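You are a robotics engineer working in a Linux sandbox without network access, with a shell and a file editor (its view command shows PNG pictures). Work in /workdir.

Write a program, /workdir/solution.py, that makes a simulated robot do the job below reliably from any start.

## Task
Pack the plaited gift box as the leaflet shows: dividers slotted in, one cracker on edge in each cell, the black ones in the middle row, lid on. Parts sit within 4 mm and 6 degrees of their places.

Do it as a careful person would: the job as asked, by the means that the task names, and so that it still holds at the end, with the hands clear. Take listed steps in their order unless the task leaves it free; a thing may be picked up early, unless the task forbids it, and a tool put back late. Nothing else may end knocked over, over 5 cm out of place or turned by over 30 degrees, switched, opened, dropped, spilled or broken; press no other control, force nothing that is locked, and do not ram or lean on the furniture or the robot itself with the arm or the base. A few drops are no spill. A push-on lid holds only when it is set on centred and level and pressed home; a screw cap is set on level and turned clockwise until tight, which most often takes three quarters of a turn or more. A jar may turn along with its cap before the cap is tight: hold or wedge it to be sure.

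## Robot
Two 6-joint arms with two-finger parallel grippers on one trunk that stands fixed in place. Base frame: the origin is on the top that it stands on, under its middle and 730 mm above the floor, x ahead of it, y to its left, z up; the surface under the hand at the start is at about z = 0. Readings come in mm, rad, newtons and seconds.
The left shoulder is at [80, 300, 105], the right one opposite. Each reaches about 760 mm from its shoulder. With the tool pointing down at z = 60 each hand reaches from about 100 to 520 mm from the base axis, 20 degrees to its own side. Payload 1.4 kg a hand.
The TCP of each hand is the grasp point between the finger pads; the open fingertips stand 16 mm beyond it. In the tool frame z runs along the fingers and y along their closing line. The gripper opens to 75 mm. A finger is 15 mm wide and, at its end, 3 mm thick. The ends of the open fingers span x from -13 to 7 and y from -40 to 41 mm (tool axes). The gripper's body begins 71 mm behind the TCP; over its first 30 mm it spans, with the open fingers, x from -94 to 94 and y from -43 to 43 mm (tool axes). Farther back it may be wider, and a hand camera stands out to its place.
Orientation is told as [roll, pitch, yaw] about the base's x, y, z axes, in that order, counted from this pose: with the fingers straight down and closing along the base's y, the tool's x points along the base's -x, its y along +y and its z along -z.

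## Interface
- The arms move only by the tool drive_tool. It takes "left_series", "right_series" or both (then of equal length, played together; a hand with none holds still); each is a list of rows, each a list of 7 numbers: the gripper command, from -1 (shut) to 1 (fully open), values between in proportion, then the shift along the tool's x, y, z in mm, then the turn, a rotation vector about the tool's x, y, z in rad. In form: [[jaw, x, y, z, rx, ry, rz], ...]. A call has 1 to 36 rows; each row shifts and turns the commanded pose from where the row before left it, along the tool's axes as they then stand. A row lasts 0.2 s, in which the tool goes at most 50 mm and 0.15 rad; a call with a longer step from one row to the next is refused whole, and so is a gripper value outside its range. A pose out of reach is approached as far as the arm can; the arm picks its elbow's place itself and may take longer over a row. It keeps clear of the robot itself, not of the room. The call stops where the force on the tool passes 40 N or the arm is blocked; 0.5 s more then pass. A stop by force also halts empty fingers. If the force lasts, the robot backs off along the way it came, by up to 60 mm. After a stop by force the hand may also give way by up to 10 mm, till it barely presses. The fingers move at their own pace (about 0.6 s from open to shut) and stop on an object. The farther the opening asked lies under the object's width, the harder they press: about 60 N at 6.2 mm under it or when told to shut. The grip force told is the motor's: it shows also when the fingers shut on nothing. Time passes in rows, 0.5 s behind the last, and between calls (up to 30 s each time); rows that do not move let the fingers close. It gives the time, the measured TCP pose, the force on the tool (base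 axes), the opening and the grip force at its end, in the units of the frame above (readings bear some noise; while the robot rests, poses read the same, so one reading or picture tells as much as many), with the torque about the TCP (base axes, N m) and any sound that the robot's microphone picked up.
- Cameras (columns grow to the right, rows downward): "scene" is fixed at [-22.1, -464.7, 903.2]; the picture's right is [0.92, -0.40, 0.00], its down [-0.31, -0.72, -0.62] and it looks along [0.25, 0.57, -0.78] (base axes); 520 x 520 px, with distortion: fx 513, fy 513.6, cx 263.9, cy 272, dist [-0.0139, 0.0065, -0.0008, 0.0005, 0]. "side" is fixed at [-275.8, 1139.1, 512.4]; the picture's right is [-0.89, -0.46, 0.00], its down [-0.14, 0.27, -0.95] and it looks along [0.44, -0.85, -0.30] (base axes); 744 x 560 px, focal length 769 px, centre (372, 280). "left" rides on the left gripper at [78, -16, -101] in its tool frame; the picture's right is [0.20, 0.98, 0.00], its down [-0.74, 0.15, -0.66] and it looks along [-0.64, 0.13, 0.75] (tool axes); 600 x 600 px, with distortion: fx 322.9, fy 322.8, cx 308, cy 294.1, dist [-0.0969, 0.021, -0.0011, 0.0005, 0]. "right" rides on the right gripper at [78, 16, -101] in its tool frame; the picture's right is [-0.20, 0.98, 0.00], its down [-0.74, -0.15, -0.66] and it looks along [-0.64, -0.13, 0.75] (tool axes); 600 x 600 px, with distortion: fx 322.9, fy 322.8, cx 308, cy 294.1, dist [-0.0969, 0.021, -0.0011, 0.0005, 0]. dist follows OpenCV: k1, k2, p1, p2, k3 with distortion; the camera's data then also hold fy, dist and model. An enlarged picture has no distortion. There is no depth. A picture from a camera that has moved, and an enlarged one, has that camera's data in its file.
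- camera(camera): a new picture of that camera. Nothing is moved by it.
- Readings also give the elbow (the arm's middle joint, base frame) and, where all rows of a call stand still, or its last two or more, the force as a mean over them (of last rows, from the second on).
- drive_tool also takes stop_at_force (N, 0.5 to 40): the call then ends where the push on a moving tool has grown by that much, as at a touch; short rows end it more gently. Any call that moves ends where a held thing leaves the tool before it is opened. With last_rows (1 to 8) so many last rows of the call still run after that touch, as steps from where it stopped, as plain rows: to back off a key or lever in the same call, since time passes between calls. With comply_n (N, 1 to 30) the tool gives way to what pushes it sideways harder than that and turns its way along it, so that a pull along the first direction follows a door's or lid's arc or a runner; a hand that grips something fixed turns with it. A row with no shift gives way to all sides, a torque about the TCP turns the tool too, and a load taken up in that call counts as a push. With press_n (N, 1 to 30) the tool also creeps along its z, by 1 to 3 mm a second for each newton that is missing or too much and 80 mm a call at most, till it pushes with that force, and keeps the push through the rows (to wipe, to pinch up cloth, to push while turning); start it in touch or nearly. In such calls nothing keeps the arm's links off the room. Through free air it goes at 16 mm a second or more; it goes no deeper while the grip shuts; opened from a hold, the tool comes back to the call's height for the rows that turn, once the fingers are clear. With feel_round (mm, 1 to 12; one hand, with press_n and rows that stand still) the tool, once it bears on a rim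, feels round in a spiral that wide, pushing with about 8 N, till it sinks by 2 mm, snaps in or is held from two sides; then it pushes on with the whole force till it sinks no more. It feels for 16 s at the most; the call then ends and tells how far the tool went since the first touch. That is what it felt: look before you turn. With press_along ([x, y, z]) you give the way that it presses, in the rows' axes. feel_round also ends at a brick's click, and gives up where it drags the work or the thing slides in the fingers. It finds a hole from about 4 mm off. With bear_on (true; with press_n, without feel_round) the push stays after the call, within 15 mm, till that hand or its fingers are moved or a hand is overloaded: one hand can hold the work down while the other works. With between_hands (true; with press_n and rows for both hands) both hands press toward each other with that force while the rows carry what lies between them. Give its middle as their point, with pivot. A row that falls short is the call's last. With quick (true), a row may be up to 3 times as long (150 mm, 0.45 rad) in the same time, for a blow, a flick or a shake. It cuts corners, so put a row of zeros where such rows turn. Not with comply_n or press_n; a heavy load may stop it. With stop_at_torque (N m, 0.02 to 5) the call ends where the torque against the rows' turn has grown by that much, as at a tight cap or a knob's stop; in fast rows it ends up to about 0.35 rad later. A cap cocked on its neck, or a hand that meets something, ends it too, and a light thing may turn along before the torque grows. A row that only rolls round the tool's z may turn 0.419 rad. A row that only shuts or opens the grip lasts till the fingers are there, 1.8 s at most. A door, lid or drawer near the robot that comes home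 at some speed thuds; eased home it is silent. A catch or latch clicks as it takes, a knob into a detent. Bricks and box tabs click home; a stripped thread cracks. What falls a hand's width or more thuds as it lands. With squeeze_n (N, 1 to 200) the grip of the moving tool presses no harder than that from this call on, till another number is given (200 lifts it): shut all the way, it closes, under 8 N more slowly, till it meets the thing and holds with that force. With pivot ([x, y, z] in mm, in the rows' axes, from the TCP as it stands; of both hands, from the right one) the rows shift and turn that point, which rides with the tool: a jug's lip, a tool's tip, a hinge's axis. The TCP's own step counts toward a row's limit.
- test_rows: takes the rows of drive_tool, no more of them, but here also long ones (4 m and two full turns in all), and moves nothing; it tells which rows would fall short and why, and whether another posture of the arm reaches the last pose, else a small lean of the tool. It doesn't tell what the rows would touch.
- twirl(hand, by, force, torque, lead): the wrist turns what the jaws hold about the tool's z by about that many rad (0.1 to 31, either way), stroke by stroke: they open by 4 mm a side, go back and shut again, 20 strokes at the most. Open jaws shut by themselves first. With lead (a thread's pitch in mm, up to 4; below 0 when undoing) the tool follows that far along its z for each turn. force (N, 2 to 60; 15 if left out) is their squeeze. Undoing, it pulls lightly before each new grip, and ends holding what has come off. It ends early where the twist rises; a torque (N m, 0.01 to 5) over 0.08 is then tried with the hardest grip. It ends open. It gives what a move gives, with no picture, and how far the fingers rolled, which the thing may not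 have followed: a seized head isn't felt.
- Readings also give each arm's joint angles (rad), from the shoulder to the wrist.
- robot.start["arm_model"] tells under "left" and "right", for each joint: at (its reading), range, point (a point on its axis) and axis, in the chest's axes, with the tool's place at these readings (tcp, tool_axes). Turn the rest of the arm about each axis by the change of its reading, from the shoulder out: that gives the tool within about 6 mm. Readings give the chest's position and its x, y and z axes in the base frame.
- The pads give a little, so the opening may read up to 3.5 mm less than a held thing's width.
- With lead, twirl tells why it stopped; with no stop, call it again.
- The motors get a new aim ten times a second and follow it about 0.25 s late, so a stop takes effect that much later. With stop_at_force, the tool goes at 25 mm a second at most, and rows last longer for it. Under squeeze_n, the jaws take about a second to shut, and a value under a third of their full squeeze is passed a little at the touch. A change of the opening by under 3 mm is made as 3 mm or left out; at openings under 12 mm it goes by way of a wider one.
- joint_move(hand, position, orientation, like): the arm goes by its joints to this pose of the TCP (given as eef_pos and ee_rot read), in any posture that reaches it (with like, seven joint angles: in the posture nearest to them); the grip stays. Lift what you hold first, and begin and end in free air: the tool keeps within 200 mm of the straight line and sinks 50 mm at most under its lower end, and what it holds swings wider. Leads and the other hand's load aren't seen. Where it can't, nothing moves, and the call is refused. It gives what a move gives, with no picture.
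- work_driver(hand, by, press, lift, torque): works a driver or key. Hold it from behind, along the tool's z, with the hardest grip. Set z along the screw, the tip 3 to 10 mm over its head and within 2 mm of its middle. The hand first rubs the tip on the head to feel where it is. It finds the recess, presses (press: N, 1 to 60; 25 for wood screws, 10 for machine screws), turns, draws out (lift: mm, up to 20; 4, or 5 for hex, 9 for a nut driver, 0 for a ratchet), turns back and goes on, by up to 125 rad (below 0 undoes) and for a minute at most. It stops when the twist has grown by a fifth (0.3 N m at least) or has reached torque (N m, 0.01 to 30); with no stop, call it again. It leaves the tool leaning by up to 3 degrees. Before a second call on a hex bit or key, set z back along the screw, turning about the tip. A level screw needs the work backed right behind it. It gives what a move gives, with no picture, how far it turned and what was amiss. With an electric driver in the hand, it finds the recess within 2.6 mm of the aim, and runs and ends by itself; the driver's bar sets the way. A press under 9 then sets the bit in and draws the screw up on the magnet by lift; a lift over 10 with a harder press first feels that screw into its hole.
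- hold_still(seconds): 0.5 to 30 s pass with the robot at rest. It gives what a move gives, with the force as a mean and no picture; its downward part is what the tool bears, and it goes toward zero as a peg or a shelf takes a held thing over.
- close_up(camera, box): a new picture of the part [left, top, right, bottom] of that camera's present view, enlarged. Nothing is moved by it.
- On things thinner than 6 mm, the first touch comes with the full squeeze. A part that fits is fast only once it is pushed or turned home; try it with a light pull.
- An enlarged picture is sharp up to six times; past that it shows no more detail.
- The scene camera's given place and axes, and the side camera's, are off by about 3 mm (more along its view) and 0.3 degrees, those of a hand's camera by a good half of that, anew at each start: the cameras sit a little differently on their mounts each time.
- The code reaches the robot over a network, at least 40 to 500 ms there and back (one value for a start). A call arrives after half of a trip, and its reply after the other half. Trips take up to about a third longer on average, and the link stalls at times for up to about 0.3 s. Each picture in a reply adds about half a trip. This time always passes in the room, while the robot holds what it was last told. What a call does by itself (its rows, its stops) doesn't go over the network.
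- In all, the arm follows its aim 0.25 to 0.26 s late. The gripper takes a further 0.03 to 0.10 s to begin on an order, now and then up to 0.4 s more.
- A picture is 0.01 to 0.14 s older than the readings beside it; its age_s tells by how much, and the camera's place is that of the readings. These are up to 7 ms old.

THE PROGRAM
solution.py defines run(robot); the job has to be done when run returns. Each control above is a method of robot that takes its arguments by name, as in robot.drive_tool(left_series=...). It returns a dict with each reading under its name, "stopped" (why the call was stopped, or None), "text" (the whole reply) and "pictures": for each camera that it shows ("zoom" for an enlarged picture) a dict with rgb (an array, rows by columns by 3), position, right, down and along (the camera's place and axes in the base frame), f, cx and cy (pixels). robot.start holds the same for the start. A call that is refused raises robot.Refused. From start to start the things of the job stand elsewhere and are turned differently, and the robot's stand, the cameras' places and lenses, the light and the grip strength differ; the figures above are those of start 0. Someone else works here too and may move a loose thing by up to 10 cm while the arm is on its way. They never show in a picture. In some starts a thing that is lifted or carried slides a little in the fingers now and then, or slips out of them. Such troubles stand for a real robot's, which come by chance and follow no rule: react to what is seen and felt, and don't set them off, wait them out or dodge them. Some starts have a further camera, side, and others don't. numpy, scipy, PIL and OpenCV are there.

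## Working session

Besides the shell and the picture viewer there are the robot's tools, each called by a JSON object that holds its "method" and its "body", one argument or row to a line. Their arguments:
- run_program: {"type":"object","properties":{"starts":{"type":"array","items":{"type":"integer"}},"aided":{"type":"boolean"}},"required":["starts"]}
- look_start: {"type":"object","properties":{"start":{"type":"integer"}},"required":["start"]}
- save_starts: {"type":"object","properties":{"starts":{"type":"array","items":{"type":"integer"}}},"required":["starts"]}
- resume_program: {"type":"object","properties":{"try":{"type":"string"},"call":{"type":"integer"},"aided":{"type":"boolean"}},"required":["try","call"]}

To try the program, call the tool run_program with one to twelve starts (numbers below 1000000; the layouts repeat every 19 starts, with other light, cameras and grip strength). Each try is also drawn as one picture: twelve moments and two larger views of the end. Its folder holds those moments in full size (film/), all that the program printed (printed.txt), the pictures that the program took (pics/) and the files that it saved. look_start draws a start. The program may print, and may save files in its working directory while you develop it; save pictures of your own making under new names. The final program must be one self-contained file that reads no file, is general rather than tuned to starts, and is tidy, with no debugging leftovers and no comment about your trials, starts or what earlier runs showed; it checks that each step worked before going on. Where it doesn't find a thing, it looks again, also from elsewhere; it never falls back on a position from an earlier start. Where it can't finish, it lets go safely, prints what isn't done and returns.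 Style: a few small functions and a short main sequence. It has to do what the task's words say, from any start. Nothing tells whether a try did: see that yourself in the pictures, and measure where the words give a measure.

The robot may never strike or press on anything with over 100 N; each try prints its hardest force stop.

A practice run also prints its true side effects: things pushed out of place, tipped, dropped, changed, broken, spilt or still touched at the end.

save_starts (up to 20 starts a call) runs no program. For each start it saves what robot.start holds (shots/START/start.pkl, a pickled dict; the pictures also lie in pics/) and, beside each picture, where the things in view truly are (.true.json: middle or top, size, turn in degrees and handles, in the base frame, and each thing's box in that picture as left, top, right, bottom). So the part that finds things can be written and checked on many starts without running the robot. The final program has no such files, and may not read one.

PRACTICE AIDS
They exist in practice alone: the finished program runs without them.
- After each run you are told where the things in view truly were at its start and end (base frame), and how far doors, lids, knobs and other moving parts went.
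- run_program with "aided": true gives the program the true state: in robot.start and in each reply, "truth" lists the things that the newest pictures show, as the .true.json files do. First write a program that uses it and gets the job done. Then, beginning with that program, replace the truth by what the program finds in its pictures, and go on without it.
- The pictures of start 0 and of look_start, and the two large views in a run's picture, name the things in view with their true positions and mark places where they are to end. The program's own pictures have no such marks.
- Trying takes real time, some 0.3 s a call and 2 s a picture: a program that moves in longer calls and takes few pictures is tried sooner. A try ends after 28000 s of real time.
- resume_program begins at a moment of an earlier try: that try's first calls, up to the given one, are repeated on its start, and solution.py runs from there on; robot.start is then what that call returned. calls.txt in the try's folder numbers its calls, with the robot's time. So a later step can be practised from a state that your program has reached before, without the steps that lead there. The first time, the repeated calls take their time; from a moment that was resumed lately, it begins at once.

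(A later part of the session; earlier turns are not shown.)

```bash
cd /workdir/dev; cat p3_vision.py p4_arm.py
```

```text
# ---------------------------------------------------------------- seeing

def camera_pose(picture):
    pose = frame(picture['position'])
    pose[:3, :3] = Rotation.from_matrix(np.c_[picture['right'], picture['down'], picture['along']]).as_matrix()
    return pose


class View:
    """A picture in the colours of COLOUR, its camera, and a mask of what the robot hides."""

    def __init__(self, picture):
        self.pose = camera_pose(picture)
        self.lens = np.array([[picture['f'], 0, picture['cx'] - 0.5],
                              [0, picture.get('fy', picture['f']), picture['cy'] - 0.5], [0, 0, 1]])
        logs = np.log(cv2.GaussianBlur(picture['rgb'].astype(np.float32), (0, 0), 0.7) + 6)
        self.colours = logs @ np.float32([[1, 0, 0], [-1, 1, 0.25], [0, -1, 0]])
        self.clear = np.ones(logs.shape[:2], np.uint8)

    def pixels(self, points):
        seen = (points - self.pose[:3, 3]) @ (self.pose[:3, :3] @ self.lens.T)
        return seen[..., :2] / np.maximum(seen[..., 2:], 1.0)

    def rays(self, pixels):
        return np.c_[pixels, np.ones(len(pixels))] @ inv(self.lens).T @ self.pose[:3, :3].T

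    def hide(self, solids):
        for corners in solids:
            cv2.fillConvexPoly(self.clear, cv2.convexHull(self.pixels(corners).clip(-9e3, 9e3).astype(np.int32)), 0)

    def shows(self, pixels):
        return pick(self.clear, pixels, cv2.INTER_NEAREST, cv2.BORDER_CONSTANT) > 0


def pick(image, pixels, blend=cv2.INTER_LINEAR, border=cv2.BORDER_REPLICATE):
    grid = pixels.astype(np.float32).reshape(len(pixels), -1, 2)
    return cv2.remap(image, grid, None, blend, borderMode=border).reshape(pixels.shape[:-1] + image.shape[2:])


def cast(view, things, pixels):
    """Depth and colour that the models give at these pixels."""
    rays = view.rays(pixels)
    depth = np.full(len(rays), np.inf, np.float32)
    colour = np.tile(COLOUR['table'], (len(rays), 1))
    for thing in things:
        axes = thing.pose[:3, :3]
        eye, local = (view.pose[:3, 3] - thing.pose[:3, 3]) @ axes, (rays @ axes).T.astype(np.float32)
        for planes, paint in thing.shape.parts:
            slope = planes[:, :3] @ local + np.float32(1e-9)
            cross = -(planes[:, :3] @ eye + planes[:, 3]).astype(np.float32)[:, None] / slope
            entries = np.where(slope < 0, cross, 0)
            entry = entries.max(0)
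            hit = np.flatnonzero((entry > 0) & (entry < np.where(slope > 0, cross, np.inf).min(0)) & (entry < depth))
            depth[hit], colour[hit] = entry[hit], paint
            colour[hit, 2] += 0.1 * (planes[entries[:, hit].argmax(0), :3] @ axes[2] - 1)
    return depth, colour


def visible_edges(view, group, others):
    """Edge points of the group that should show: place, pixel, tangent, normal and the colour step across."""
    points = np.vstack([mapped(thing.pose, thing.shape.points) for thing in group])
    tangents = np.vstack([thing.shape.tangents @ thing.pose[:3, :3].T for thing in group])
    inward = np.vstack([thing.shape.inward @ thing.pose[:3, :3].T for thing in group])
    pixels, things = view.pixels(points), [*group, *others]
    keep = view.shows(pixels)
    keep[keep] = cast(view, things, pixels[keep])[0] > (points[keep] - view.pose[:3, 3]) @ view.pose[:3, 2] - 1
    points, pixels, inward = points[keep], pixels[keep], inward[keep]
    along = view.pixels(points + tangents[keep]) - pixels
    normal = along[:, ::-1] * (1, -1) / (norm(along, axis=1, keepdims=True) + 1e-9)
    step = cast(view, things, pixels + 1.2 * normal)[1] - cast(view, things, pixels - 1.2 * normal)[1]
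    side = ((view.pixels(points + inward) - pixels) * normal).sum(1, keepdims=True)
    step = np.where(inward.any(1, keepdims=True), np.sign(side) * (abs(side) > 1) * (COLOUR['red'] - COLOUR['straw']), step)
    keep = norm(step, axis=1) > 0.05
    return points[keep], pixels[keep], along[keep], normal[keep], step[keep]


def edge_profiles(view, pixels, along, normal, step, reach):
    """Across each edge point: offsets, the size of the expected colour step there, and how like it that is."""
    offsets = np.arange(-reach - 1, reach + 1.1, 0.5)
    line = pixels[:, None] + normal[:, None] * offsets[:, None]
    colours = sum(pick(view.colours, line + shift * along[:, None]) for shift in (-0.7, 0, 0.7)) / 3
    change, size = colours[:, 4:] - colours[:, :-4], norm(step, axis=1, keepdims=True)
    strength = np.einsum('nkc,nc->nk', change, step / size).clip(0)
    likeness = np.tanh(2 * strength / np.maximum(size, 0.15)) * strength ** 2 / ((change ** 2).sum(2) + 1e-5)
    return offsets[2:-2], strength, likeness * view.shows(line[:, 2:-2])


def search_edges(offsets, likeness, gain, done, blurs):
    """The best of many small pose changes, each drawn toward the edges near it."""
    rows, squares = np.arange(len(gain)), np.einsum('ni,nj->nij', gain, gain).reshape(-1, 36)
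    trials = np.random.default_rng(0).normal(size=(2000, 6)) * 0.8
    for blur, count in zip(blurs, (50, 20, 8)):
        mass = gaussian_filter1d(likeness, 2 * blur, axis=1, mode='constant') + 1e-6
        middle = gaussian_filter1d(likeness * offsets, 2 * blur, axis=1, mode='constant') / mass
        for _ in range(12):
            index = np.rint((trials @ gain.T - offsets[0]) * 2).astype(int).clip(0, len(offsets) - 1)
            index = index[np.argsort(-mass[rows, index].sum(1))[:count]]
            weight, hold = mass[rows, index] / mass[rows, index].mean(1, keepdims=True), 4 * blur ** 2
            trials = np.linalg.solve((weight @ squares).reshape(-1, 6, 6) + hold * np.eye(6),
                                     ((weight * middle[rows, index]) @ gain - hold * done)[..., None])[..., 0]
    return trials[0]


def settle_edges(offsets, strength, likeness, gain, done):
    """The pose change that lays the edge points on the nearest peaks, by robust least squares."""
    before, here, after = strength[:, :-2], strength[:, 1:-1], strength[:, 2:]
    peak = (here >= after) & (here > before)
    places = offsets[1:-1] + 0.25 * peak * (after - before) / np.maximum(2 * here - after - before, 1e-6)
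    change, rows = np.zeros(6), np.arange(len(gain))
    for width in np.repeat(np.geomspace(offsets[-1] / 2, 0.7, 4), 3):
        weights = (likeness[:, 1:-1] * peak / (1 + ((places - (gain @ change)[:, None]) / width) ** 2)) ** 2
        best = weights.argmax(1)
        weighted = gain * weights[rows, best, None]
        change = np.linalg.solve(weighted.T @ gain + np.eye(6), places[rows, best] @ weighted - done)
    return change


def moved(group, motion):
    return [Thing(thing.name, thing.shape, motion @ thing.pose) for thing in group]


def fit(view, group, others, pivot, spread, tries=1, blur=1.5):
    """Lays the group's edges on the picture. Returns the motion that does so and a score from 0 to 1.

    spread is how far the group may be off, as shifts and turns along the axes of pivot.
    """
    def motion(amount):
        return pivot @ frame(*(amount * spread).reshape(2, 3)) @ inv(pivot)

    def refine(done):
        for stage in range(4):
            now = motion(done)
            points, pixels, along, normal, step = visible_edges(view, moved(group, now), others)
            if len(points) < 12:
                return 0.0, done
            gain = np.array([((view.pixels(mapped(motion(done + nudge) @ inv(now), points)) - pixels) * normal).sum(1)
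                             for nudge in 0.01 * np.eye(6)]).T / 0.01
            reach = round(np.clip(2.5 * np.percentile(norm(gain, axis=1), 80), 6, 90) if stage == 0 else blur * (5 - stage))
            offsets, strength, likeness = edge_profiles(view, pixels, along, normal, step, reach)
            weight = np.minimum(norm(step, axis=1, keepdims=True) / 0.25, 1)
            likeness = likeness * weight
            change = (search_edges(offsets, likeness, gain, done, blur * np.array([3.3, 2, 1])) if stage == 0
                      else settle_edges(offsets, strength, likeness, gain, done))
            done = done + change
        return (likeness * (abs(offsets - (gain @ change)[:, None]) <= blur / 2)).max(1).sum() / weight.sum(), done

    starts = np.random.default_rng(1).normal(size=(tries, 6)) * 0.7 * np.sign(np.arange(tries))[:, None]
    score, done = max(map(refine, starts), key=lambda result: result[0] - 0.001 * result[1] @ result[1])
    return motion(done), score


def resemblance(view, soft, group, others=(), shifts=np.zeros((1, 3))):
    """For each shift of the group, how like its colours the softened picture is there, from -1 to 1."""
    outline = view.pixels(np.vstack([thing.corners() for thing in group]))
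    middle, half = (outline.max(0) + outline.min(0)) / 2, np.ptp(outline, axis=0) * 0.55
    pixels = middle + half * ((np.arange(220)[:, None] * (0.7549, 0.5698) + 0.5) % 1 * 2 - 1)
    rays, eye = view.rays(pixels), view.pose[:3, 3]
    depth, colour = cast(view, [*group, *others], pixels)
    points = eye + rays * np.minimum(depth, eye[2] / np.maximum(-rays[:, 2], 0.1))[:, None]
    spots = view.pixels(points + shifts[:, None])
    shown = view.shows(spots)[..., None].astype(np.float32)
    seen, model = (shown * (values - (shown * values).sum(1, keepdims=True) / (shown.sum(1, keepdims=True) + 1e-3))
                   for values in (pick(soft, spots), colour.astype(np.float32)))
    return 2 * (seen * model).sum((1, 2)) / ((seen ** 2 + model ** 2 + 0.05 * (1 - shown)).sum((1, 2)) + 1e-3)


def scan(view, group, centres, others=()):
    """Seeks an upright group within 100 mm of the centres. Returns its likeliest places as (score, group)."""
    distance = norm(np.mean(centres, axis=0) - view.pose[:3, 3])
    soft = cv2.GaussianBlur(view.colours, (0, 0), 3.5 * view.lens[0, 0] / distance)
    shifts, guesses, tried, found = cuboid(np.arange(-96, 97, 12), np.arange(-96, 97, 12), [0]), [], [], []
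    for centre, yaw in itertools.product(centres, np.arange(24) * np.pi / 12):
        pose = upright(centre, yaw)
        scores = resemblance(view, soft, moved(group, pose @ inv(group[0].pose)), shifts=shifts)
        guesses.append((scores.max(), frame(shifts[scores.argmax()]) @ pose))
    for _, pose in sorted(guesses, key=lambda guess: -guess[0]):
        if len(tried) < 16 and all(norm((pose - other)[:2] * (60, 60, 0, 1)) > 35 for other in tried):
            tried.append(pose)
            guess = moved(group, pose @ inv(group[0].pose))
            motion, score = fit(view, guess, others, pose, np.array([8, 8, 1, 0.004, 0.004, 0.14]), tries=2)
            guess = moved(guess, levelled(motion @ pose) @ inv(pose))
            found.append((score + resemblance(view, soft, guess, others)[0] / 4, guess))
    return found


# ---------------------------------------------------------------- arms

JOINT_RANGE = np.array([(-2.5, -1.53, 0.3, -1.53, 0.04, -2.05), (2.5, 2.05, 3.05, 1.53, 3.10, 2.05)])
UPPER_ARM, FOREARM, ELBOW_BEND, WRIST, TOOL_REACH = 264.0, 252.3, 1.811, 74.0, np.array([-44, 0, -166.3])
FINGER_CUTS = [cuboid((-7.6, 4.9), (0.4, 3.2), [16]), cuboid((-31.3, 4.9), (1.7, 8), [-10.7]),
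               cuboid((-52.9, 5.4), (2.8, 17.6), [-35]), cuboid((-90, 10), (0, 28), [-62])]
PALM = cuboid((-100, 16), (-62, 62), (-130, -60))
HAND_POINTS = np.vstack([cuboid((-95, -44, 12), (-45, 0, 45), (-65, -110)), cuboid((45, 90), (-16, 16), [-105]), [(0, 0, 0)]])
FINGERTIPS = cuboid((-8, 5), (-20, 20), [16])
POSTS = np.vstack([cuboid([60], (-300, 300), (20, 60, 100)), cuboid([-10], [0], range(0, 300, 40))])
TRAVEL_HEIGHT = 95
FOLDED, STRETCHED = (-0.4, 2.0, 0.4, np.pi / 2, 0), (0.7, 1.0, 0.3, np.pi / 2, 0)


class Arm:
    """One arm. Its poses are true ones: the readings plus the error that its camera last measured."""

    def __init__(self, robot, side):
        self.robot, self.side, self.base = robot, side, np.array([60, 300 if side == 'left' else -300, 105.0])
        self.read(robot.start)
        self.mount = self.given_mount = inv(self.reading) @ camera_pose(robot.start['pictures'][side])
        self.error, self.jaw, self.parked, self.hold, self.mount_errors = np.eye(4), 1.0, False, None, []

    def read(self, reply):
        turn = Rotation.from_euler('xyz', reply[self.side + '_ee_rot']).as_rotvec()
        self.reading = frame(reply[self.side + '_eef_pos'], turn) @ DOWN
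        self.opening, self.squeeze = reply[self.side + '_opening'], reply[self.side + '_grasp_force']
        note(self, reply=reply)

    def corrected(self, pose, error):
        return frame(pose[:3, 3]) @ error @ frame(-pose[:3, 3]) @ pose

    def pose(self):
        return self.corrected(self.reading, self.error)

    def to_reading(self, pose):
        return self.corrected(pose, frame(-self.error[:3, 3], -turn_of(self.error)))

    def correct(self, motion):
        """Takes note that the hand truly is at motion @ pose."""
        true, read = motion @ self.pose(), self.reading
        self.error = frame(true[:3, 3] - read[:3, 3], turn_of(true @ inv(read)))

    def grips(self):
        """Whether something is between the fingers; a slack grip is read a second time."""
        if self.opening > 0.8 and self.squeeze < 0.8:
            self.read(self.robot.hold_still(seconds=1.5))
            note('SLACK', self.opening, self.squeeze)
        return self.opening > 0.8 and self.squeeze > 0.8

    def links(self, q):
        """Poses of the shoulder, elbow, wrist and tool at these joint angles."""
        shoulder = upright(self.base, q[0]) @ frame((20, 0, 0), (0, q[1], 0))
        elbow = shoulder @ frame((0, 0, UPPER_ARM), (0, q[2] - ELBOW_BEND, 0))
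        wrist = elbow @ frame((FOREARM, 0, 0), (0, q[3] + ELBOW_BEND - np.pi, 0))
        roll = wrist @ frame((0, 0, -WRIST), (q[4] - np.pi / 2, 0, 0)) @ upright((0, 0, 0), q[5])
        return shoulder, elbow, wrist, roll @ frame(TOOL_REACH) @ DOWN

    def joints(self, reading):
        """Joint angles for a reading; beyond its reach the elbow comes out straight, outside its range."""
        centre = mapped(reading, TOOL_REACH) - self.base
        swivel = np.arctan2(centre[1], centre[0])
        axes = upright((0, 0, 0), -swivel) @ reading @ DOWN
        pitch = np.arctan2(axes[0, 2], axes[2, 2])
        out, up = norm(centre[:2]) - 20 + WRIST * np.sin(pitch), centre[2] + WRIST * np.cos(pitch)
        span = np.hypot(out, up)
        a, b = (np.arccos(np.clip((p * p + span * span - r * r) / (2 * p * span), -1, 1))
                for p, r in ((UPPER_ARM, FOREARM), (FOREARM, UPPER_ARM)))
        shoulder, elbow = np.arctan2(out, up) - a, a + b + ELBOW_BEND - np.pi / 2
        return np.array([swivel, shoulder, elbow, pitch + np.pi - shoulder - elbow,
                         np.arccos(np.clip(axes[1, 2], -1, 1)), np.arctan2(axes[1, 0], axes[1, 1])])

    def margin(self, pose):
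        """How far the joints stay from their ends at this pose, and the hand from the robot's own parts."""
        reading = self.to_reading(pose)
        q = self.joints(reading)
        upper_arm = np.linspace(*(link[:3, 3] for link in self.links(q)[:2]), 8)
        distance = norm(mapped(reading, HAND_POINTS)[:, None] - np.vstack([POSTS, upper_arm]), axis=2).min()
        return min((q - JOINT_RANGE[0]).min(), (JOINT_RANGE[1] - q).min(), (distance - 65) / 150)

    def aloft(self, pose, load):
        """The pose with its load at travel height, leant outward as far as the wrist needs for that."""
        x, y = pose[:2, 3] - self.base[:2]
        poses = [self.corrected(pose, frame(turn=np.array([y, -x, 0]) * lean / np.hypot(x, y))) for lean in np.arange(0, 0.8, 0.05)]
        poses = [above(leant, max(0, TRAVEL_HEIGHT - mapped(leant, load)[:, 2].min())) for leant in poses]
        return max(poses, key=lambda high: min(self.margin(high), 0.06))

    def fingers(self):
        return [(np.vstack(cuts) + (0, self.opening / 2, 0)) * (1, side, 1)
                for cuts in zip(FINGER_CUTS, FINGER_CUTS[1:]) for side in (-1, 1)]

    def hand_solids(self):
        return [mapped(self.pose(), solid + grown) for solid in (*self.fingers(), PALM) for grown in ((1, -1.5, 1), (1, 1.5, 1))]

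    def arm_solids(self):
        spots = [self.base - (0, 0, 70)] + [link[:3, 3] for link in self.links(self.joints(self.reading))]
        spots[-1] = mapped(self.reading, (-44, 0, -90))
        cube = slab(36, 36, (-36, 36))
        return [np.vstack([a + cube, b + cube]) for a, b in zip(spots, spots[1:])] + self.hand_solids()

    def drive(self, rows, **options):
        """Plays rows of shifts and turns; tells whether they ran through."""
        rows = [[self.jaw, *map(float, row)] for row in rows]
        for first in range(0, len(rows), 36):
            reply = self.robot.drive_tool(**{self.side + '_series': rows[first:first + 36]}, **options)
            self.read(reply)
            if self.hold is not None and not self.grips():
                self.hold = None
                raise Slipped
            if reply['stopped']:
                return False
        return True

    def follow(self, readings, stride, **options):
        rows, last = [], self.reading
        for reading in readings:
            change, last = inv(last) @ reading, reading
            shift, turn = change[:3, 3], turn_of(change)
            count = int(max(norm(shift) / stride, norm(turn) / 0.13)) + 1
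            rows += [np.r_[shift @ frame(turn=turn * i / count)[:3, :3], turn] / count for i in range(count)]
        return self.drive(rows, **options)

    def line(self, pose, stride=12, **options):
        return self.follow([self.to_reading(pose)], stride, **options)

    def shift(self, way, stride=4):
        """Moves the hand's aim by this much, wherever the hand has got to."""
        return self.line(frame(way) @ self.pose(), stride)

    def press(self, force, seconds, **options):
        """Creeps straight down till the hand bears on something with this force."""
        return self.drive(np.zeros((round(5 * seconds), 6)), press_n=force, press_along=list(-self.pose()[2, :3]), **options)

    def arc(self, *postures):
        """Readings along the way through these postures, with all joints turning evenly."""
        return [self.links(start + (end - start) * share)[-1] for start, end in zip(postures, postures[1:])
                for share in np.linspace(0, 1, int(abs(end - start).max() / 0.09) + 2)[1:]]

    def travel(self, pose, load=FINGERTIPS):
        """Goes up and, clear of all things, to a place over this pose."""
        high = self.to_reading(self.aloft(self.pose(), load))
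        start, end = self.joints(high), self.joints(self.to_reading(self.aloft(pose, load)))
        stops = [np.r_[start[0], FOLDED], np.r_[end[0], FOLDED]] if self.parked else []
        self.parked = False
        return self.follow([high, *self.arc(start, *stops, end)], 40)

    def park(self, swivel=1.4, posture=FOLDED):
        """Folds the arm and turns it outward."""
        high = self.reading if self.parked else self.to_reading(self.aloft(self.pose(), FINGERTIPS))
        start, swivel = self.joints(high), swivel * np.sign(self.base[1])
        self.follow([high, *self.arc(start, np.r_[start[0], FOLDED], np.r_[swivel, FOLDED], np.r_[swivel, posture])], 45)
        self.parked = True

    def set_jaws(self, width):
        self.jaw = float(np.clip(width / 37.5 - 1, -1, 1))
        self.drive(np.zeros((1, 6)))

    def pinch(self, width):
        """Shuts lightly on a brittle thing: in the fingers' shortest strokes, and each time a little deeper."""
        for depth in (-0.15, 0.85, 1.5):
            for spare in (6, 3, 0):
                self.set_jaws(width - depth + spare)
            if self.squeeze > 2.5:
                return

    def look(self, points=None):
        """A view from the hand camera, enlarged round the given points."""
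        box = (0, 0, 600, 600)
        if points is not None:
            lens = self.robot.start['pictures'][self.side]
            seen = mapped(inv(self.pose() @ self.mount), points)
            pixels = (seen[:, :2] / np.maximum(seen[:, 2:], 1) * lens['f'] + (lens['cx'], lens['cy'])).clip(0, 600)
            half = np.clip(np.ptp(pixels, axis=0).max() / 2 + 20, 100, 300)
            middle = ((pixels.min(0) + pixels.max(0)) / 2).clip(half, 600 - half)
            box = (*(middle - half), *(middle + half))
        view = View(self.robot.close_up(camera=self.side, box=[int(edge) for edge in box])['pictures']['zoom'])
        self.reading = view.pose @ inv(self.given_mount)
        if self.hold is None:
            self.find_fingers(view)
        view.pose = self.pose() @ self.mount
        view.hide(self.hand_solids())
        return view

    def find_fingers(self, view):
        """Learns from the empty fingers in the view how the camera truly sits on the hand."""
        view.pose = self.given_mount
        for colour in ('grey', 'dark'):
            fingers = Thing('fingers', Shape(painted(colour, self.fingers()[:4])), np.eye(4))
            motion, score = fit(view, [fingers], [], np.eye(4), np.array([2, 2, 2, 0.002, 0.002, 0.002]), tries=3, blur=2.5)
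            self.mount_errors.append((score, *motion[:3, 3]))
        errors = np.array(self.mount_errors)
        self.mount = frame(-np.median(errors[errors[:, 0] >= 0.7 * errors[:, 0].max(), 1:], axis=0)) @ self.given_mount
```

```bash
cd /workdir/dev; cat p5_plan.py p6_job.py dbg.py
```

```text
# ---------------------------------------------------------------- the job

ROUGH, FINE = np.array([8, 8, 8, 0.04, 0.04, 0.04]), np.array([3, 3, 3, 0.015, 0.015, 0.015])
IN_JIG = np.array([1.5, 1.5, 0.2, 0.002, 0.002, 0.01])
IN_HOLDER = np.array([2.5, 0.7, 0.2, 0.01, 0.002, 0.005])
IN_HAND = np.array([2, 0.8, 2, 0.002, 0.02, 0.002])
LEAST_SCORE = {'box': 0.2, 'lid': 0.3, 'block': 0.24, 'stand': 0.2}


def corners(group):
    return np.vstack([thing.corners() for thing in group])


def plan(arms, part, goal):
    """The arm, the hand's pose on the part and the part's way round in its place that leave the most room."""
    handling, choices = HANDLING[part.name], []
    for arm, side, way, tilt in itertools.product(arms, (np.eye(4), HALF_TURN), (np.eye(4), HALF_TURN),
                                                  np.arange(*handling.tilts + np.array([0, 0.01]), 0.05)):
        grip = side @ frame((handling.tips[0], 0, handling.tips[1]), (0, -tilt, 0)) @ DOWN @ frame((1.5, 0, -16))
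        poses = (part.pose, above(part.pose, 33), goal @ way, above(goal @ way, handling.entry + 20))
        room = min(arm.margin(pose @ grip) for pose in poses)
        choices.append((10 * min(room, 0.15) + room / 2 - abs(tilt - 0.2) - 0.1 * arm.parked, room, arm, grip, goal @ way))
    _, room, *choice = max(choices, key=lambda choice: choice[0])
    if room < -0.1:
        raise Trouble('it is out of reach')
    return choice


def lookout(arm, box):
    """A pose on the arm's own side of the box from which its camera sees two of its walls between the open fingers."""
    poses = [upright(box.pose[:3, 3], (turn - np.pi / 2) * np.sign(arm.base[1])) @ frame((-220, 0, height), (0, -tilt, 0)) @ DOWN
             for turn in (0.6, 0.45, -0.45, 0.3, -0.3, 0) for height, tilt in ((150, 0.6), (160, 0.4), (130, 0.7))]
    return max(poses, key=lambda pose: min(arm.margin(pose), 0.1))


def descent(part, goal, eye):
    """The poses through which a part is steered down: till it has entered its place, a cracker to the floor."""
    if part.name == 'lid':
        x, y = np.sign(mapped(inv(goal), eye.pose()[:3, 3])[:2])
        return [goal @ frame((x * out, y * out, height), (-0.075 * y * slant, 0.05 * x * slant, 0)) for height, out, slant in LID_WAY]
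    heights = HANDLING[part.name].entry + np.array([28, 21, 15, 10, 6, 2, -2, -6, -10])
    return [above(goal, height) for height in (*heights, *((27, 20, 14, 9, 4, 0) if part.name in CRACKER else ()))]


def whole_view(robot, arms, camera):
    """A fixed camera's view, put together from its four enlarged quarters."""
    rows, columns = (size // 2 for size in robot.start['pictures'][camera]['rgb'].shape[:2])
    quarters = [[robot.close_up(camera=camera, box=[x, y, x + columns, y + rows])['pictures']['zoom']
                 for x in (0, columns)] for y in (0, rows)]
    view = View({**quarters[0][0], 'rgb': np.vstack([np.hstack([part['rgb'] for part in row]) for row in quarters])})
    view.hide([solid for arm in arms for solid in arm.arm_solids()])
    return view


def outlooks(robot, arms):
    """Views of the table, one after the other, from ever other places."""
    for arm in arms:
        arm.park(2.4, STRETCHED)
    yield whole_view(robot, arms, 'scene')
    if 'side' in robot.start['pictures']:
        yield whole_view(robot, arms, 'side')
    for arm in arms:
        for turn in (-np.pi / 2, np.pi / 2):
            arm.travel(upright((300, arm.base[1], 210), turn) @ frame(turn=(0, -0.4, 0)) @ DOWN)
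            yield arm.look()
        arm.park()


class Packer:
    """Knows where the things are and moves them."""

    def __init__(self, robot):
        self.robot, self.arms = robot, [Arm(robot, 'left'), Arm(robot, 'right')]
        self.things, self.box, self.packed = [], None, []

    def family(self, holder):
        return [thing for thing in self.things if thing.holder is holder]

    def rest(self, group):
        return [thing for thing in self.things if thing not in group]

    def missing(self):
        return [name for name, (count, _) in SOUGHT.items() for _ in range(count - sum(t.name == name for t in self.things))]

    def survey(self):
        """Finds the block, the stands, the box and the lid."""
        for view in outlooks(self.robot, self.arms):
            centres = [centre for centre in cuboid((210, 410), range(-700, 701, 200), [0])
                       if view.shows(view.pixels(centre + slab(60, 60, [0]))).any()]
            for name in dict.fromkeys(self.missing()):
                view.hide([corners(self.family(thing)) for thing in self.things if thing.holder is thing])
                groups = [[Thing(*part[:2], frame((0, *part[2:]))) for part in parts] for parts in SOUGHT[name][1]]
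                for score, group in sorted((place for group in groups for place in scan(view, group, centres)), key=lambda place: -place[0]):
                    if score > 0.32 and name in self.missing() and all(norm((group[0].pose - t.pose)[:2, 3]) > 70 for t in self.things):
                        for thing in group:
                            thing.holder = group[0]
                        self.things += group
            if not self.missing():
                self.box = next(thing for thing in self.things if thing.name == 'box')
                return
        raise Trouble('not found: ' + ', '.join(self.missing()))

    def seek(self, holder):
        """Finds a holder that is no longer where it was."""
        group = self.family(holder)
        for view in outlooks(self.robot, self.arms):
            score, found = max(scan(view, group, holder.pose[:3, 3] + slab(70, 70, [0]), self.rest(group)), key=lambda place: place[0])
            if score > 0.32:
                for thing, there in zip(group, found):
                    thing.pose = there.pose
                return
        raise Trouble(f'the {holder.name} is not to be found')

    def sight(self, arm, holder, spread=FINE):
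        """Looks at a holder and its parts, and learns from that where the hand truly is."""
        group = self.family(holder)
        view = arm.look(None if spread is ROUGH else corners(group))
        view.hide([solid for other in self.arms if other is not arm for solid in other.hand_solids()])
        motion, score = fit(view, group, self.rest(group), frame(view.pose[:3, 3]), spread, tries=5 if spread is ROUGH else 2)
        if score < LEAST_SCORE[holder.name] * (1 if spread is ROUGH else 0.7):
            raise Lost(holder)
        arm.correct(inv(motion))
        view.pose = inv(motion) @ view.pose
        return view

    def match(self, view, part, pivot, spread):
        """The part's pose that fits the view best, and the score of that."""
        motion, score = fit(view, [part], self.rest([part]), pivot, spread, blur=3 if part.name in CRACKER else 1.5)
        return motion @ part.pose, score

    def pick(self, arm, part, grip):
        """Homes in on a part, grips it and draws it out."""
        handling = HANDLING[part.name]
        for other in self.arms:
            if other is not arm and not other.parked:
                other.park()
        arm.set_jaws(handling.width + 20)
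        arm.travel(part.pose @ grip)
        self.sight(arm, part.holder, ROUGH)
        for height in (34, 27, 21, 13, 6, 0):
            arm.line(above(part.pose @ grip, height))
            view = self.sight(arm, part.holder)
            if height == 21 and part.name in DIVIDERS:
                pose, score = self.match(view, part, part.pose, IN_HOLDER)
                part.pose = pose if score > 0.35 else part.pose
        for _ in range(3):
            off = inv(arm.pose()) @ part.pose @ grip
            if abs(off[1, 3]) < 0.9:
                break
            arm.shift(arm.pose()[:3, 1] * off[1, 3])
            self.sight(arm, part.holder)
        off = inv(arm.pose()) @ part.pose @ grip
        note('GRIP', perr(arm.pose(), part.pose @ grip), 'mount', (arm.given_mount - arm.mount)[:3, 3], len(arm.mount_errors))
        if norm(off[:3, 3]) > 4:
            raise Trouble('the hand does not get there')
        if part.name in CRACKER:
            arm.pinch(handling.width)
        else:
            arm.set_jaws(0)
        if not arm.grips():
            raise Trouble('the fingers shut on nothing')
        off = inv(arm.pose()) @ part.pose @ grip
        part.holder, arm.hold = None, frame(off[:3, 3] * (1, 0, 1), turn_of(off) * (0, 1, 0)) @ inv(grip)
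        arm.shift((0, 0, 35), stride=8)

    def watch(self, eye, arm, part, spread=FINE):
        """Looks at the box and at the part in the hand."""
        part.pose = arm.pose() @ arm.hold
        if eye is arm:
            view = self.sight(arm, self.box, spread)
        else:
            view = eye.look(corners([self.box, part]))
            view.hide(arm.hand_solids())
            view.pose = inv(fit(view, [self.box], self.rest([self.box]), self.box.pose, IN_JIG)[0]) @ view.pose
            arm.correct(fit(view, [part], self.rest([part]), arm.pose(), spread, tries=5 if spread is ROUGH else 2)[0])
        part.pose = arm.pose() @ arm.hold
        note('OPEN', compare(part, self.box))
        if part.name in DIVIDERS:
            pose, score = self.match(view, part, part.pose @ frame(inv(arm.hold)[:3, 3]), IN_HAND)
            if score > 0.25:
                if gap(pose, part.pose, part.shape.corners) > 4:
                    arm.hold = inv(arm.pose()) @ pose
                part.pose = pose

    def lower(self, eye, arm, part, goal, offset):
        """Lowers the part step by step, keeping it lined up; tells whether it has got home."""
        entry = HANDLING[part.name].entry
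        for aim in descent(part, goal, eye):
            height = aim[2, 3] - goal[2, 3]
            aim = aim @ frame((*offset, 0)) if height > entry - 15 else aim
            arm.line(aim @ inv(part.pose) @ arm.pose(), stride=5)
            self.watch(eye, arm, part)
            note('ERR', round(height), perr(part.pose, aim), compare(part, self.box))
            if 3 < height < entry and part.pose[2, 3] - aim[2, 3] > (3 if height > entry - 5 else 5):
                return False
        if part.name in CRACKER:
            return norm((part.pose - goal)[:2, 3]) < 1.5
        for height in np.linspace(height, -2, round(height / 8) + 2)[1:]:
            arm.shift((0, 0, min(0, height + goal[2, 3] - part.pose[2, 3])))
            self.watch(eye, arm, part)
            note('ERR', round(height), perr(part.pose, goal), compare(part, self.box))
            if part.pose[2, 3] - goal[2, 3] > max(height, 0) + 6:
                return False
        return True

    def place(self, arm, part, goal):
        """Carries a part over its place, lines it up, lowers it home and lets go."""
        handling, eye = HANDLING[part.name], arm
        if part.name == 'lid':
            eye = next(other for other in self.arms if other is not arm)
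            eye.set_jaws(75)
            eye.travel(lookout(eye, self.box))
            for spread in (ROUGH, FINE):
                self.sight(eye, self.box, spread)
        arm.travel(goal @ inv(arm.hold), np.vstack([FINGERTIPS, mapped(arm.hold, part.shape.corners)]))
        self.watch(eye, arm, part, ROUGH)
        for offset in OFFSETS:
            if self.lower(eye, arm, part, goal, offset):
                break
            note('AGAIN')
            arm.shift((0, 0, goal[2, 3] + handling.entry + 30 - part.pose[2, 3]), stride=6)
            self.watch(eye, arm, part)
        else:
            raise Trouble('it does not go in')
        arm.hold = None
        arm.set_jaws(handling.width + handling.slack)
        arm.shift((0, 0, 30), stride=6)
        part.pose, part.holder = goal, self.box
        pose, score = self.match(self.sight(eye, self.box), part, goal, np.array([2, 2, 2, 0.03, 0.01, 0.02]))
        note('AFTER', round(score, 2), perr(pose, goal), compare(Thing(part.name, part.shape, pose), self.box))

    def pack(self, name, place):
        goal = self.box.pose @ place
        part = min((thing for thing in self.things if thing.name == name and thing not in self.packed),
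                   key=lambda thing: norm(thing.pose[:2, 3] - goal[:2, 3]))
        for _ in range(3):
            arm, grip, way = plan(self.arms, part, goal)
            note('==', name, arm.side, grip[:3, 2], part.pose[:3, 3])
            try:
                self.pick(arm, part, grip)
            except Lost as lost:
                note('TROUBLE lost', lost.args[0].name)
                self.seek(lost.args[0])
                continue
            except Slipped:
                raise
            except Trouble as trouble:
                note('TROUBLE', repr(trouble))
                continue
            self.place(arm, part, way)
            self.packed.append(part)
            return
        raise Trouble('it could not be taken')


def run(robot):
    note((robot := Spy(robot)) and '')
    packer = Packer(robot)
    try:
        packer.survey()
        note([(t.name, t.pose[:2, 3], round(np.degrees(yaw_of(t.pose)))) for t in packer.things])
        for name, place in STEPS:
            try:
                packer.pack(name, place)
            except Trouble as trouble:
                arm = next(arm for arm in packer.arms if not arm.parked)
                print(name, repr(trouble)[:40], arm.pose()[:3, 3].round(), end='; ')
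                note('TROUBLE', name, repr(trouble))
                if not isinstance(trouble, Slipped):
                    break
                after_slip(packer, arm, name)
                break
    except Trouble as trouble:
        print('Not done:', repr(trouble))
    for arm in packer.arms:
        arm.hold = None
        arm.park(2.4, STRETCHED)
    scene_shot(robot, 'end', packer.box.pose[:3, 3] + (0, 0, 40))


# ---- development hooks
import pickle as _pk, time as _tm
np.set_printoptions(precision=1,suppress=True,linewidth=200)
_N=[0]; _ROBOT=[None]
def note(*a,reply=None):
    if reply is not None: a[0].reply=reply; return
    with open('log.txt','a') as f: print(*a,file=f)
def perr(a,b):
    D=inv(b)@a; return np.r_[D[:3,3],np.degrees(turn_of(D))]
_scan=scan
def scan(view,group,*a,**k):
    fit.quiet=True; r=_scan(view,group,*a,**k); fit.quiet=False
    note('  scan',view.n,group[0].name,[(round(s,2),*g[0].pose[:2,3].round().tolist(),round(np.degrees(yaw_of(g[0].pose)))) for s,g in sorted([(float(s),g) for s,g in r],key=lambda p:-p[0])[:3]]); cv2.imwrite('v%03d.jpg'%view.n,view.draw,[1,85]); return r
_vinit=View.__init__
def _v2(self,p):
    _vinit(self,p); self.rgb=p['rgb']; _N[0]+=1; self.n=_N[0]; self.draw=p['rgb'][:,:,::-1].copy(); self.k=0
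View.__init__=_v2
def _names():
    d={id(v):k for k,v in globals().items() if isinstance(v,Shape)}; d.update({id(v):'C'+k for k,v in CRACKER.items()}); return d
_fit=fit
def fit(view,group,others,pivot,spread,*a,**k):
    M,sc=_fit(view,group,others,pivot,spread,*a,**k)
    if getattr(fit,'quiet',False): return M,sc
    if group[0].name=='fingers': note('   fing %03d sc %.2f'%(view.n,sc),M[:3,3]); return M,sc
    D=inv(pivot)@M@pivot; moved=[Thing(t.name,t.shape,M@t.pose) for t in group]
    pts=visible_edges(view,moved,others)[1]
    note('   fit %03d %-14s sc %.2f n %d d'%(view.n,group[0].name[:14],sc,len(pts)),D[:3,3],np.degrees(turn_of(D)))
    if view.k==0:
        e=cv2.morphologyEx(view.clear,cv2.MORPH_GRADIENT,np.ones((2,2),np.uint8))>0; view.draw[e]=(0,0,255)
    for u in pts: cv2.circle(view.draw,(int(u[0]*16),int(u[1]*16)),12,[(255,255,0),(0,255,0),(255,0,255)][view.k%3],-1,cv2.LINE_AA,4)
    view.k+=1; cv2.imwrite('v%03d.jpg'%view.n,view.draw,[1,85]); nm=_names()
    pk=lambda L:[(t.name,nm[id(t.shape)],t.pose) for t in L]
    _pk.dump(dict(n=view.n,pose=view.pose,lens=view.lens,clear=np.packbits(view.clear),group=pk(group),others=pk(others),pivot=pivot,spread=spread,a=a,k=k,M=M,sc=sc,png=cv2.imencode('.png',view.rgb)[1] if view.k==1 else None),open('fits.pkl','ab'))
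    return M,sc
_drive=Arm.drive
def _d2(self,rows,**o):
    try: return _drive(self,rows,**o)
    finally: r=self.reply; s=self.side; note('  %s t%.0f n%d'%(s[0],r['clock'],len(rows)),'sum',np.sum(rows,0)[:3],'at',self.pose()[:3,3],'F',r[s+'_wrist_force'],'op',r[s+'_opening'],r[s+'_grasp_force'],(r['stopped'] or '')[:110],[v for k,v in r.items() if 'sound' in k or 'hear' in k] or '')
Arm.drive=_d2
def truth(robot):
    return robot.camera(camera='scene').get('truth')
def scene_shot(robot,name,P,half=130,cam='scene'):
    p=robot.start['pictures'][cam] if cam in robot.start['pictures'] else None
    x=(np.array(P)-p['position'])@np.c_[p['right'],p['down'],p['along']]; u=x[:2]/x[2]*p['f']+[p['cx'],p['cy']]; r=half/x[2]*p['f']
    q=robot.close_up(camera=cam,box=[int(v) for v in (u[0]-r,u[1]-r,u[0]+r,u[1]+r)]); cv2.imwrite(name+'.png',q['pictures']['zoom']['rgb'][:,:,::-1]); return q
_SEEN=[]; _BOX=[None]
_LAST=[[]]
def _tlog(r):
    _LAST[0]=r.get('truth') or []
    T=[t for t in (r.get('truth') or []) if any(w in t['name'] for w in ('divider','cracker','plaited','cooling','slotted'))]
    for t in T:
        if t['name']=='plaited gift box' and _BOX[0] is None: _BOX[0]=np.array(t['centre'])*(1,1,0)
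    out=[]
    for t in T:
        key=(t['name'],tuple(t['centre']),t['yaw'],t['tilt'])
        if key in _SEEN: continue
        old=[k for k in _SEEN if k[0]==key[0] and norm(np.subtract(k[1],key[1]))<30]
        for k in old: _SEEN.remove(k)
        _SEEN.append(key); c=np.array(t['centre'])-(_BOX[0] if _BOX[0] is not None else 0)
        out.append('%s(%d,%d,%d)y%d t%d'%(t['name'].split()[0 if 'plaited' not in t['name'] else -1],*c,t['yaw'],t['tilt']))
    out=[o for o in out if int(o.split(',')[2].split(')')[0])<46 or o.startswith('lid')]
    if out: note('      T',' '.join(out))
class Spy:
    def __init__(s,robot): s.r=robot; s.start=robot.start; s.Refused=robot.Refused; _tlog(robot.start)
    def __getattr__(s,k):
        f=getattr(s.r,k)
        def g(**a):
            r=f(**a)
            if r.get('pictures'): _tlog(r)
            if k=='drive_tool' and ('press_n' in a): note('   TEXT',[l for l in r['text'].split('\n') if not l.startswith(('left_','right_','chest','clock'))])
            return r
        return g

def compare(part,box):
    """truth minus estimate, in the part's axes, relative to the box"""
    word={'lid':'plaited lid','long':'long c','short':'short b'}.get(part.name,part.name+' fried')
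    B=[k for k in _SEEN if k[0]=='plaited gift box']
    if not B: return ''
    c=mapped(part.pose,(part.shape.corners.max(0)+part.shape.corners.min(0))/2); off=(np.array(B[-1][1])-box.pose[:3,3])*(1,1,0)
    T=[t for t in _LAST[0] if t['name'].startswith(word)]
    if not T: return ''
    t=min(T,key=lambda t:norm(t['centre']-off-c)); d=(t['centre']-off-c)@part.pose[:3,:3]
    return 'true-est %s y%d t%d'%(d,(t['yaw']+45)%90-45,t['tilt']) if norm(d)<40 else ''

def after_slip(packer,arm,name):
    arm.set_jaws(75); P=arm.pose()[:3,3]; packer.robot.hold_still(seconds=2); arm.park(2.4,STRETCHED)
    scene_shot(packer.robot,'slip',P*(1,1,0),200); T=packer.robot.camera(camera='scene')['truth']
    print([(t['centre'],t['yaw'],t['tilt']) for t in T if t['name'].startswith(name) or t['name']=='plaited '+name])
```

```bash
cd /workdir/dev; cat x_pinch.py; cat patch1.py rep.py mont.py; cat bench.py | head -60; ls ../runs | tail -30
```

```text
import numpy as np, collections, time
from scipy.spatial.transform import Rotation as R
SIDE='right'
def run(robot):
    rng=np.random.default_rng(SEED); cur=np.zeros(6)
    def go(w,to=None):
        d=np.zeros(6) if to is None else to-cur
        cur[:]+=d
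        return robot.drive_tool(**{SIDE+'_series':[[w/37.5-1,*map(float,d)]]})
    for name,off,n in CASES:
        D=[]
        for k in range(n):
            go(31); to=np.array(off,float)+rng.normal(size=6)*(1.2,0.6,1.2,.008,.008,.008)
            go(31,to); r=go(22.15); D.append(round(r[SIDE+'_grasp_force']))
            if 'crash' in r['text']: print('BROKE',name,k,D[-5:],to.round(3)); return
        print(name,sorted(collections.Counter(D).items()))
import re
def sub(f,a,b,n=1):
    s=open(f).read(); assert a in s,(f,a); open(f,'w').write(s.replace(a,b) if n==0 else s.replace(a,b,n))
import re,sys,numpy as np
np.set_printoptions(precision=1,suppress=True,linewidth=200)
num=lambda s:[float(x) for x in s.split()]
for run in sys.argv[1:]:
    print(run); S=open(f'runs/{run}/log.txt').read().split('\n== ')[1:]
    for s in S:
        L=s.split('\n'); ol=[num(re.search(r'true-est \[(.*?)\]',l).group(1)) for l in L if l.startswith('OPEN') and 'true-est' in l][1:7]; E=[l for l in L if l.startswith('ERR')]; te=[num(re.search(r'true-est \[(.*?)\]',l).group(1)) for l in E[:6] if 'true-est' in l]
        g=[l for l in L if l.startswith('GRIP')]; a=[l for l in L if l.startswith('AFTER')]
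        T=[w for l in L if l.startswith('      T') for w in re.findall(r'(\w+\(.*?\)y\S+ t\d+)',l) if w.startswith(L[0].split()[0])]
        print(' ',L[0].split()[0][:5].ljust(5),L[0].split()[1][0],'n',len(E),'open',np.mean(ol,0) if ol else '',*(['te',np.mean(te,0)] if te and L[0][:4] in('long','shor') else []),'last',np.array(num(re.search(r'\[(.*?)\]',E[-1]).group(1)))[:3] if E else '',T[-1][len(L[0].split()[0]):] if T else '',[l[:150] for l in L if l.startswith('TROUBLE') or 'stopped' in l] or '')
import sys,cv2,numpy as np
d=sys.argv[1]; cols=int(sys.argv[2]); sz=int(sys.argv[3]); names=sys.argv[4:]
ims=[]
for n in names:
    im=cv2.imread(f'{d}/{n}' + ('' if n.endswith(('.png','.jpg')) else '.png'))
    if im is None: im=np.zeros((sz,sz,3),np.uint8)
    s=sz/max(im.shape[:2]); im=cv2.resize(im,None,fx=s,fy=s,interpolation=cv2.INTER_AREA); o=np.zeros((sz,sz,3),np.uint8); o[:im.shape[0],:im.shape[1]]=im[:sz,:sz]
    cv2.putText(o,n.split('/')[-1],(4,16),0,.5,(0,255,0),1); ims.append(o)
while len(ims)%cols: ims.append(np.zeros_like(ims[0]))
cv2.imwrite('/workdir/pics/a.png',np.vstack([np.hstack(ims[i:i+cols]) for i in range(0,len(ims),cols)]))
import pickle,sys,time,os
def lib(*files):
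    g={'note':lambda *a,**k:None}
    exec(''.join(open('/workdir/dev/'+f).read() for f in files),g); return g
G=lib('p1_geom.py','p2_models.py','p3_vision.py','p4_arm.py','p5_plan.py'); globals().update({k:v for k,v in G.items() if not k.startswith('__')})
np.set_printoptions(precision=2,suppress=True,linewidth=180)
def shape(n): return CRACKER[n[1:]] if n[0]=='C' and n[1:] in CRACKER else G[n]
def load(run):
    out=[]; f=open(f'/workdir/runs/{run}/fits.pkl','rb'); png={}
    while True:
        try: d=pickle.load(f)
        except EOFError: break
        if d['png'] is not None: png[d['n']]=d['png']
        d['png']=png[d['n']]; d['run']=run; out.append(d)
    return out
def mkview(d):
    rgb=cv2.imdecode(d['png'],1); P=d['pose']; K=d['lens']
    v=View(dict(rgb=rgb,position=P[:3,3],right=P[:3,0],down=P[:3,1],along=P[:3,2],f=K[0,0],fy=K[1,1],cx=K[0,2]+.5,cy=K[1,2]+.5)); v.rgb=rgb
    v.clear=np.unpackbits(d['clear'])[:v.clear.size].reshape(v.clear.shape); return v
def things(L,M=np.eye(4)): return [Thing(n,shape(s),M@p) for n,s,p in L]
def draw(v,group,others=(),im=None,col=(255,255,0)):
    im=v.rgb[:,:,::-1].copy() if im is None else im
    for u in visible_edges(v,group,others)[1]: cv2.circle(im,(int(u[0]*16),int(u[1]*16)),12,col,-1,cv2.LINE_AA,4)
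    return im
def save(*ims,cols=None,name='a'):
    H=max(i.shape[0] for i in ims); W=max(i.shape[1] for i in ims); cols=cols or len(ims)
    ims=[np.pad(i,((0,H-i.shape[0]),(0,W-i.shape[1]),(0,0))) for i in ims]
    while len(ims)%cols: ims.append(ims[0]*0)
    cv2.imwrite(f'/workdir/pics/{name}.png',np.vstack([np.hstack(ims[i:i+cols]) for i in range(0,len(ims),cols)]))
def perr(a,b):
    D=inv(b)@a; return np.r_[D[:3,3],np.degrees(turn_of(D))]
026_start4
026_start5
026_start6
026_start7
026_start8
026_start9
027_start8
028_start8
029_start8
030_start100
030_start101
030_start102
030_start103
030_start104
030_start105
030_start106
030_start107
030_start108
030_start109
030_start110
030_start111
031_start110
032_start110
033_start110
034_start110
035_start110
036_start110
037_start110
038_start110
039_start110
```

```bash
cd /workdir; cat solution.py | head -60; cat runs/039_start110/printed.txt | head -30
```

```text
import numpy as np, collections
def run(robot):
    rng=np.random.default_rng(0); seen=collections.defaultdict(list)
    def jaw(*w,d=0,**k):
        return robot.drive_tool(right_series=[[v/37.5-1,d*(-1)**i,0,0,0,0,0] for i,v in enumerate(w)],**k)
    for name,w,d in (('33',(33,28),.2),('36',(36,28),.2),('42',(42,28),.2),('42s',(42,28),.02),('75',(75,28),.02),('42z',(42,28),0)):
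        print(name,[jaw(*w,d=d)['right_opening'] for _ in range(12)])
    def prepare(frac):
        for k in range(60):
            o=jaw(75,28,d=0.2)['right_opening']
            if abs((o-frac+0.5)%1-0.5)<0.09: return o
            jaw(rng.uniform(27,33))
    for aim,n in ((22.85,30),(22.7,30),(22.5,20),(22.35,10)):
        out=[]
        for k in range(n):
            o=prepare(aim%1)
            if o is None: break
            r=jaw(aim); out.append(r['right_grasp_force'])
            if 'crash' in r['text']: print(aim,o,out,'BROKE',r['right_opening']); return
        print(aim,len(out),np.percentile(out,[0,50,100]) if out else '')
33 [28.1, 28.1, 27.9, 27.9, 27.9, 27.9, 27.9, 27.7, 27.7, 27.7, 27.5, 27.5]
36 [27.5, 27.5, 27.5, 27.5, 27.5, 28.2, 28.2, 28.2, 28.2, 28.2, 27.5, 27.5]
42 [27.5, 27.5, 27.5, 27.5, 27.5, 27.5, 27.5, 28.1, 28.1, 28.1, 28.1, 28.1]
42s [28.1, 28.1, 28.1, 28.1, 28.1, 28.1, 28.1, 28.1, 28.1, 28.1, 28.1, 28.1]
75 [27.5, 28.1, 27.9, 27.9, 27.7, 27.5, 28.1, 27.5, 28.2, 28.1, 27.7, 27.9]
42z [27.9, 27.9, 27.9, 27.9, 27.9, 27.9, 27.9, 27.9, 27.9, 27.9, 27.9, 27.9]
22.85 30 [0.5 1.2 1.9]
22.7 7 [0.9 1.2 1.4]
22.5 27.5 [1.8, 1.8, 1.6, 0.0] BROKE 22.4
```

```bash
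cd /workdir/runs; grep -h -B2 -A1 "Slipped" 030_start1*/log.txt 026*/log.txt 025*/log.txt | grep -v "^   fit\|^--" | cut -c1-230 | head -50; grep -h -B1 "SLACK" 030*/log.txt | cut -c1-200 | head -20
```

```text
SLACK 22.1 0.1
  l t767 n5 sum [ -8.4  -1.  -34. ] at [292.5 153.7 100.3] F [0.3, 0.0, -0.1] op 22.1 0.1  
TROUBLE pink Slipped()
  l t768 n1 sum [0. 0. 0.] at [292.4 153.7 100.3] F [-0.1, -0.1, 0.0] op 74.6 0.1  
SLACK 22.1 0.0
  r t324 n5 sum [-11.    0.6 -33.2] at [142.6 145.5 106.8] F [-0.1, 0.3, 0.4] op 22.1 0.0  
TROUBLE black Slipped()
  r t325 n1 sum [0. 0. 0.] at [142.8 145.5 107.1] F [0.8, -0.8, -0.5] op 74.8 0.1  
  r t766 n9 sum [-77.9 185.8 -34.9] at [419.1 -69.9 176.5] F [-0.5, -1.1, -0.1] op 0.0 40.8 stopped in row 5 (right hand): the held thing left the tool; the commanded pose is now the measured one 
TROUBLE lid Slipped()
  l t767 n1 sum [0. 0. 0.] at [163.9 155.4 160.8] F [0.1, 0.5, -0.5] op 74.8 0.2  
  r t821 n10 sum [-199.3  162.   -36.7] at [ 419.6 -213.1  172.4] F [1.6, 0.0, 1.3] op 0.0 46.6 stopped in row 5 (right hand): the held thing left the tool; the commanded pose is now the measured one 
TROUBLE lid Slipped()
  l t822 n1 sum [0. 0. 0.] at [177.2 105.8 156.9] F [0.3, 0.0, 0.3] op 75.0 0.0  
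  l t349 n5 sum [ -4.4  -1.8 -34.7] at [205.6 259.8 102.2] F [-0.9, -0.7, -0.6] op 22.8 4.7  
  l t351 n10 sum [-168.4   98.5  -34.9] at [325.7 118.1 160.3] F [-1.0, 1.5, -0.1] op 22.0 0.1 stopped in row 10 (left hand): the held thing left the tool; the commanded pose is now the measured one 
TROUBLE yellow Slipped()
  l t364 n60 sum [-127.5 1133.   171.8] at [-410.2  730.4  199.7] F [3.0, -3.5, -1.2] op 22.0 0.1  
  l t80 n1 sum [0. 0. 0.] at [456.   98.1  50.3] F [0.2, 0.1, 0.3] op 2.0 59.1  
  l t81 n5 sum [ -8.5   2.8 -33.8] at [456.1  96.4  86.3] F [1.2, -0.6, -0.5] op 2.8 0.0  
TROUBLE long Slipped()
  l t95 n61 sum [ -61.2 1031.5   40.3] at [-423.4  730.5  189.7] F [4.0, -3.3, -1.9] op 2.0 58.9  
  l t80 n1 sum [0. 0. 0.] at [466.2 160.1  43. ] F [0.0, 0.3, 0.1] op 2.1 52.0  
  l t81 n5 sum [ -9.6  -2.4 -33.6] at [465.7 160.9  73.5] F [-0.1, -0.4, -0.6] op 2.7 0.1  
TROUBLE long Slipped()
  l t94 n60 sum [-84.7 972.2  49.5] at [-408.5  716.2  184.3] F [2.8, -2.5, -1.7] op 2.1 51.7  
  r t419 n5 sum [ -7.   -0.5 -34.3] at [ 309.5 -314.5   99.1] F [1.1, 0.0, -0.1] op 21.8 0.0 stopped in row 5 (right hand): the held thing left the tool; the commanded pose is now the measured one 
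      T pink(-91,-212,39)y-95 t90 yellow(21,-224,38)y-95 t90
TROUBLE yellow Slipped() [('yellow fried cracker', [325.0, -41.0, 43.0], -90.0, 90), ('yellow fried cracker', [311.0, -304.0, 38.0], -95.0, 90)]
  l t420 n1 sum [0. 0. 0.] at [125.1 641.5 255. ] F [0.0, 0.3, 0.7] op 30.0 0.1  
  r t299 n23 sum [-66.3 105.9 -52.5] at [ 270.8 -275.6  159. ] F [-1.8, -0.1, -1.8] op 22.0 0.1 stopped in row 5 (right hand): the held thing left the tool; the commanded pose is now the measured one 
      T pink(-58,-246,39)y-57 t96 yellow(37,-183,39)y-57 t90
TROUBLE black Slipped() [('black fried cracker', [288.0, -40.0, 43.0], -90.0, 90), ('black fried cracker', [264.0, -301.0, 49.0], -59.0, 151)]
  l t300 n1 sum [0. 0. 0.] at [112.1 659.5 261.3] F [-0.1, -0.6, 0.0] op 29.7 0.1  
  l t762 n1 sum [0. 0. 0.] at [291.9 154.4  68.3] F [-1.4, -0.7, -0.1] op 22.7 4.5  
SLACK 22.1 0.1
--
  r t319 n1 sum [0. 0. 0.] at [143.  145.   73.6] F [-0.1, 0.1, 0.0] op 22.7 3.9  
SLACK 22.1 0.0
--
  r t329 n1 sum [0. 0. 0.] at [ 243.2 -172.8   68.3] F [1.4, -0.1, 0.5] op 21.4 0.0  
SLACK 21.4 0.0
--
  r t364 n1 sum [0. 0. 0.] at [ 244.7 -174.    70.1] F [0.6, -0.1, -0.9] op 21.4 0.1  
SLACK 21.4 0.1
--
  r t396 n1 sum [0. 0. 0.] at [ 245.3 -173.6   69.1] F [-0.5, -0.1, 0.4] op 21.4 0.1  
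SLACK 21.4 0.0
--
  l t575 n1 sum [0. 0. 0.] at [279.1 178.8  68. ] F [0.9, -0.4, 0.1] op 21.8 0.1  
SLACK 21.8 0.1
--
  l t603 n1 sum [0. 0. 0.] at [279.6 179.1  69.8] F [-0.4, 0.7, 0.6] op 21.8 0.0  
SLACK 21.8 0.1
```

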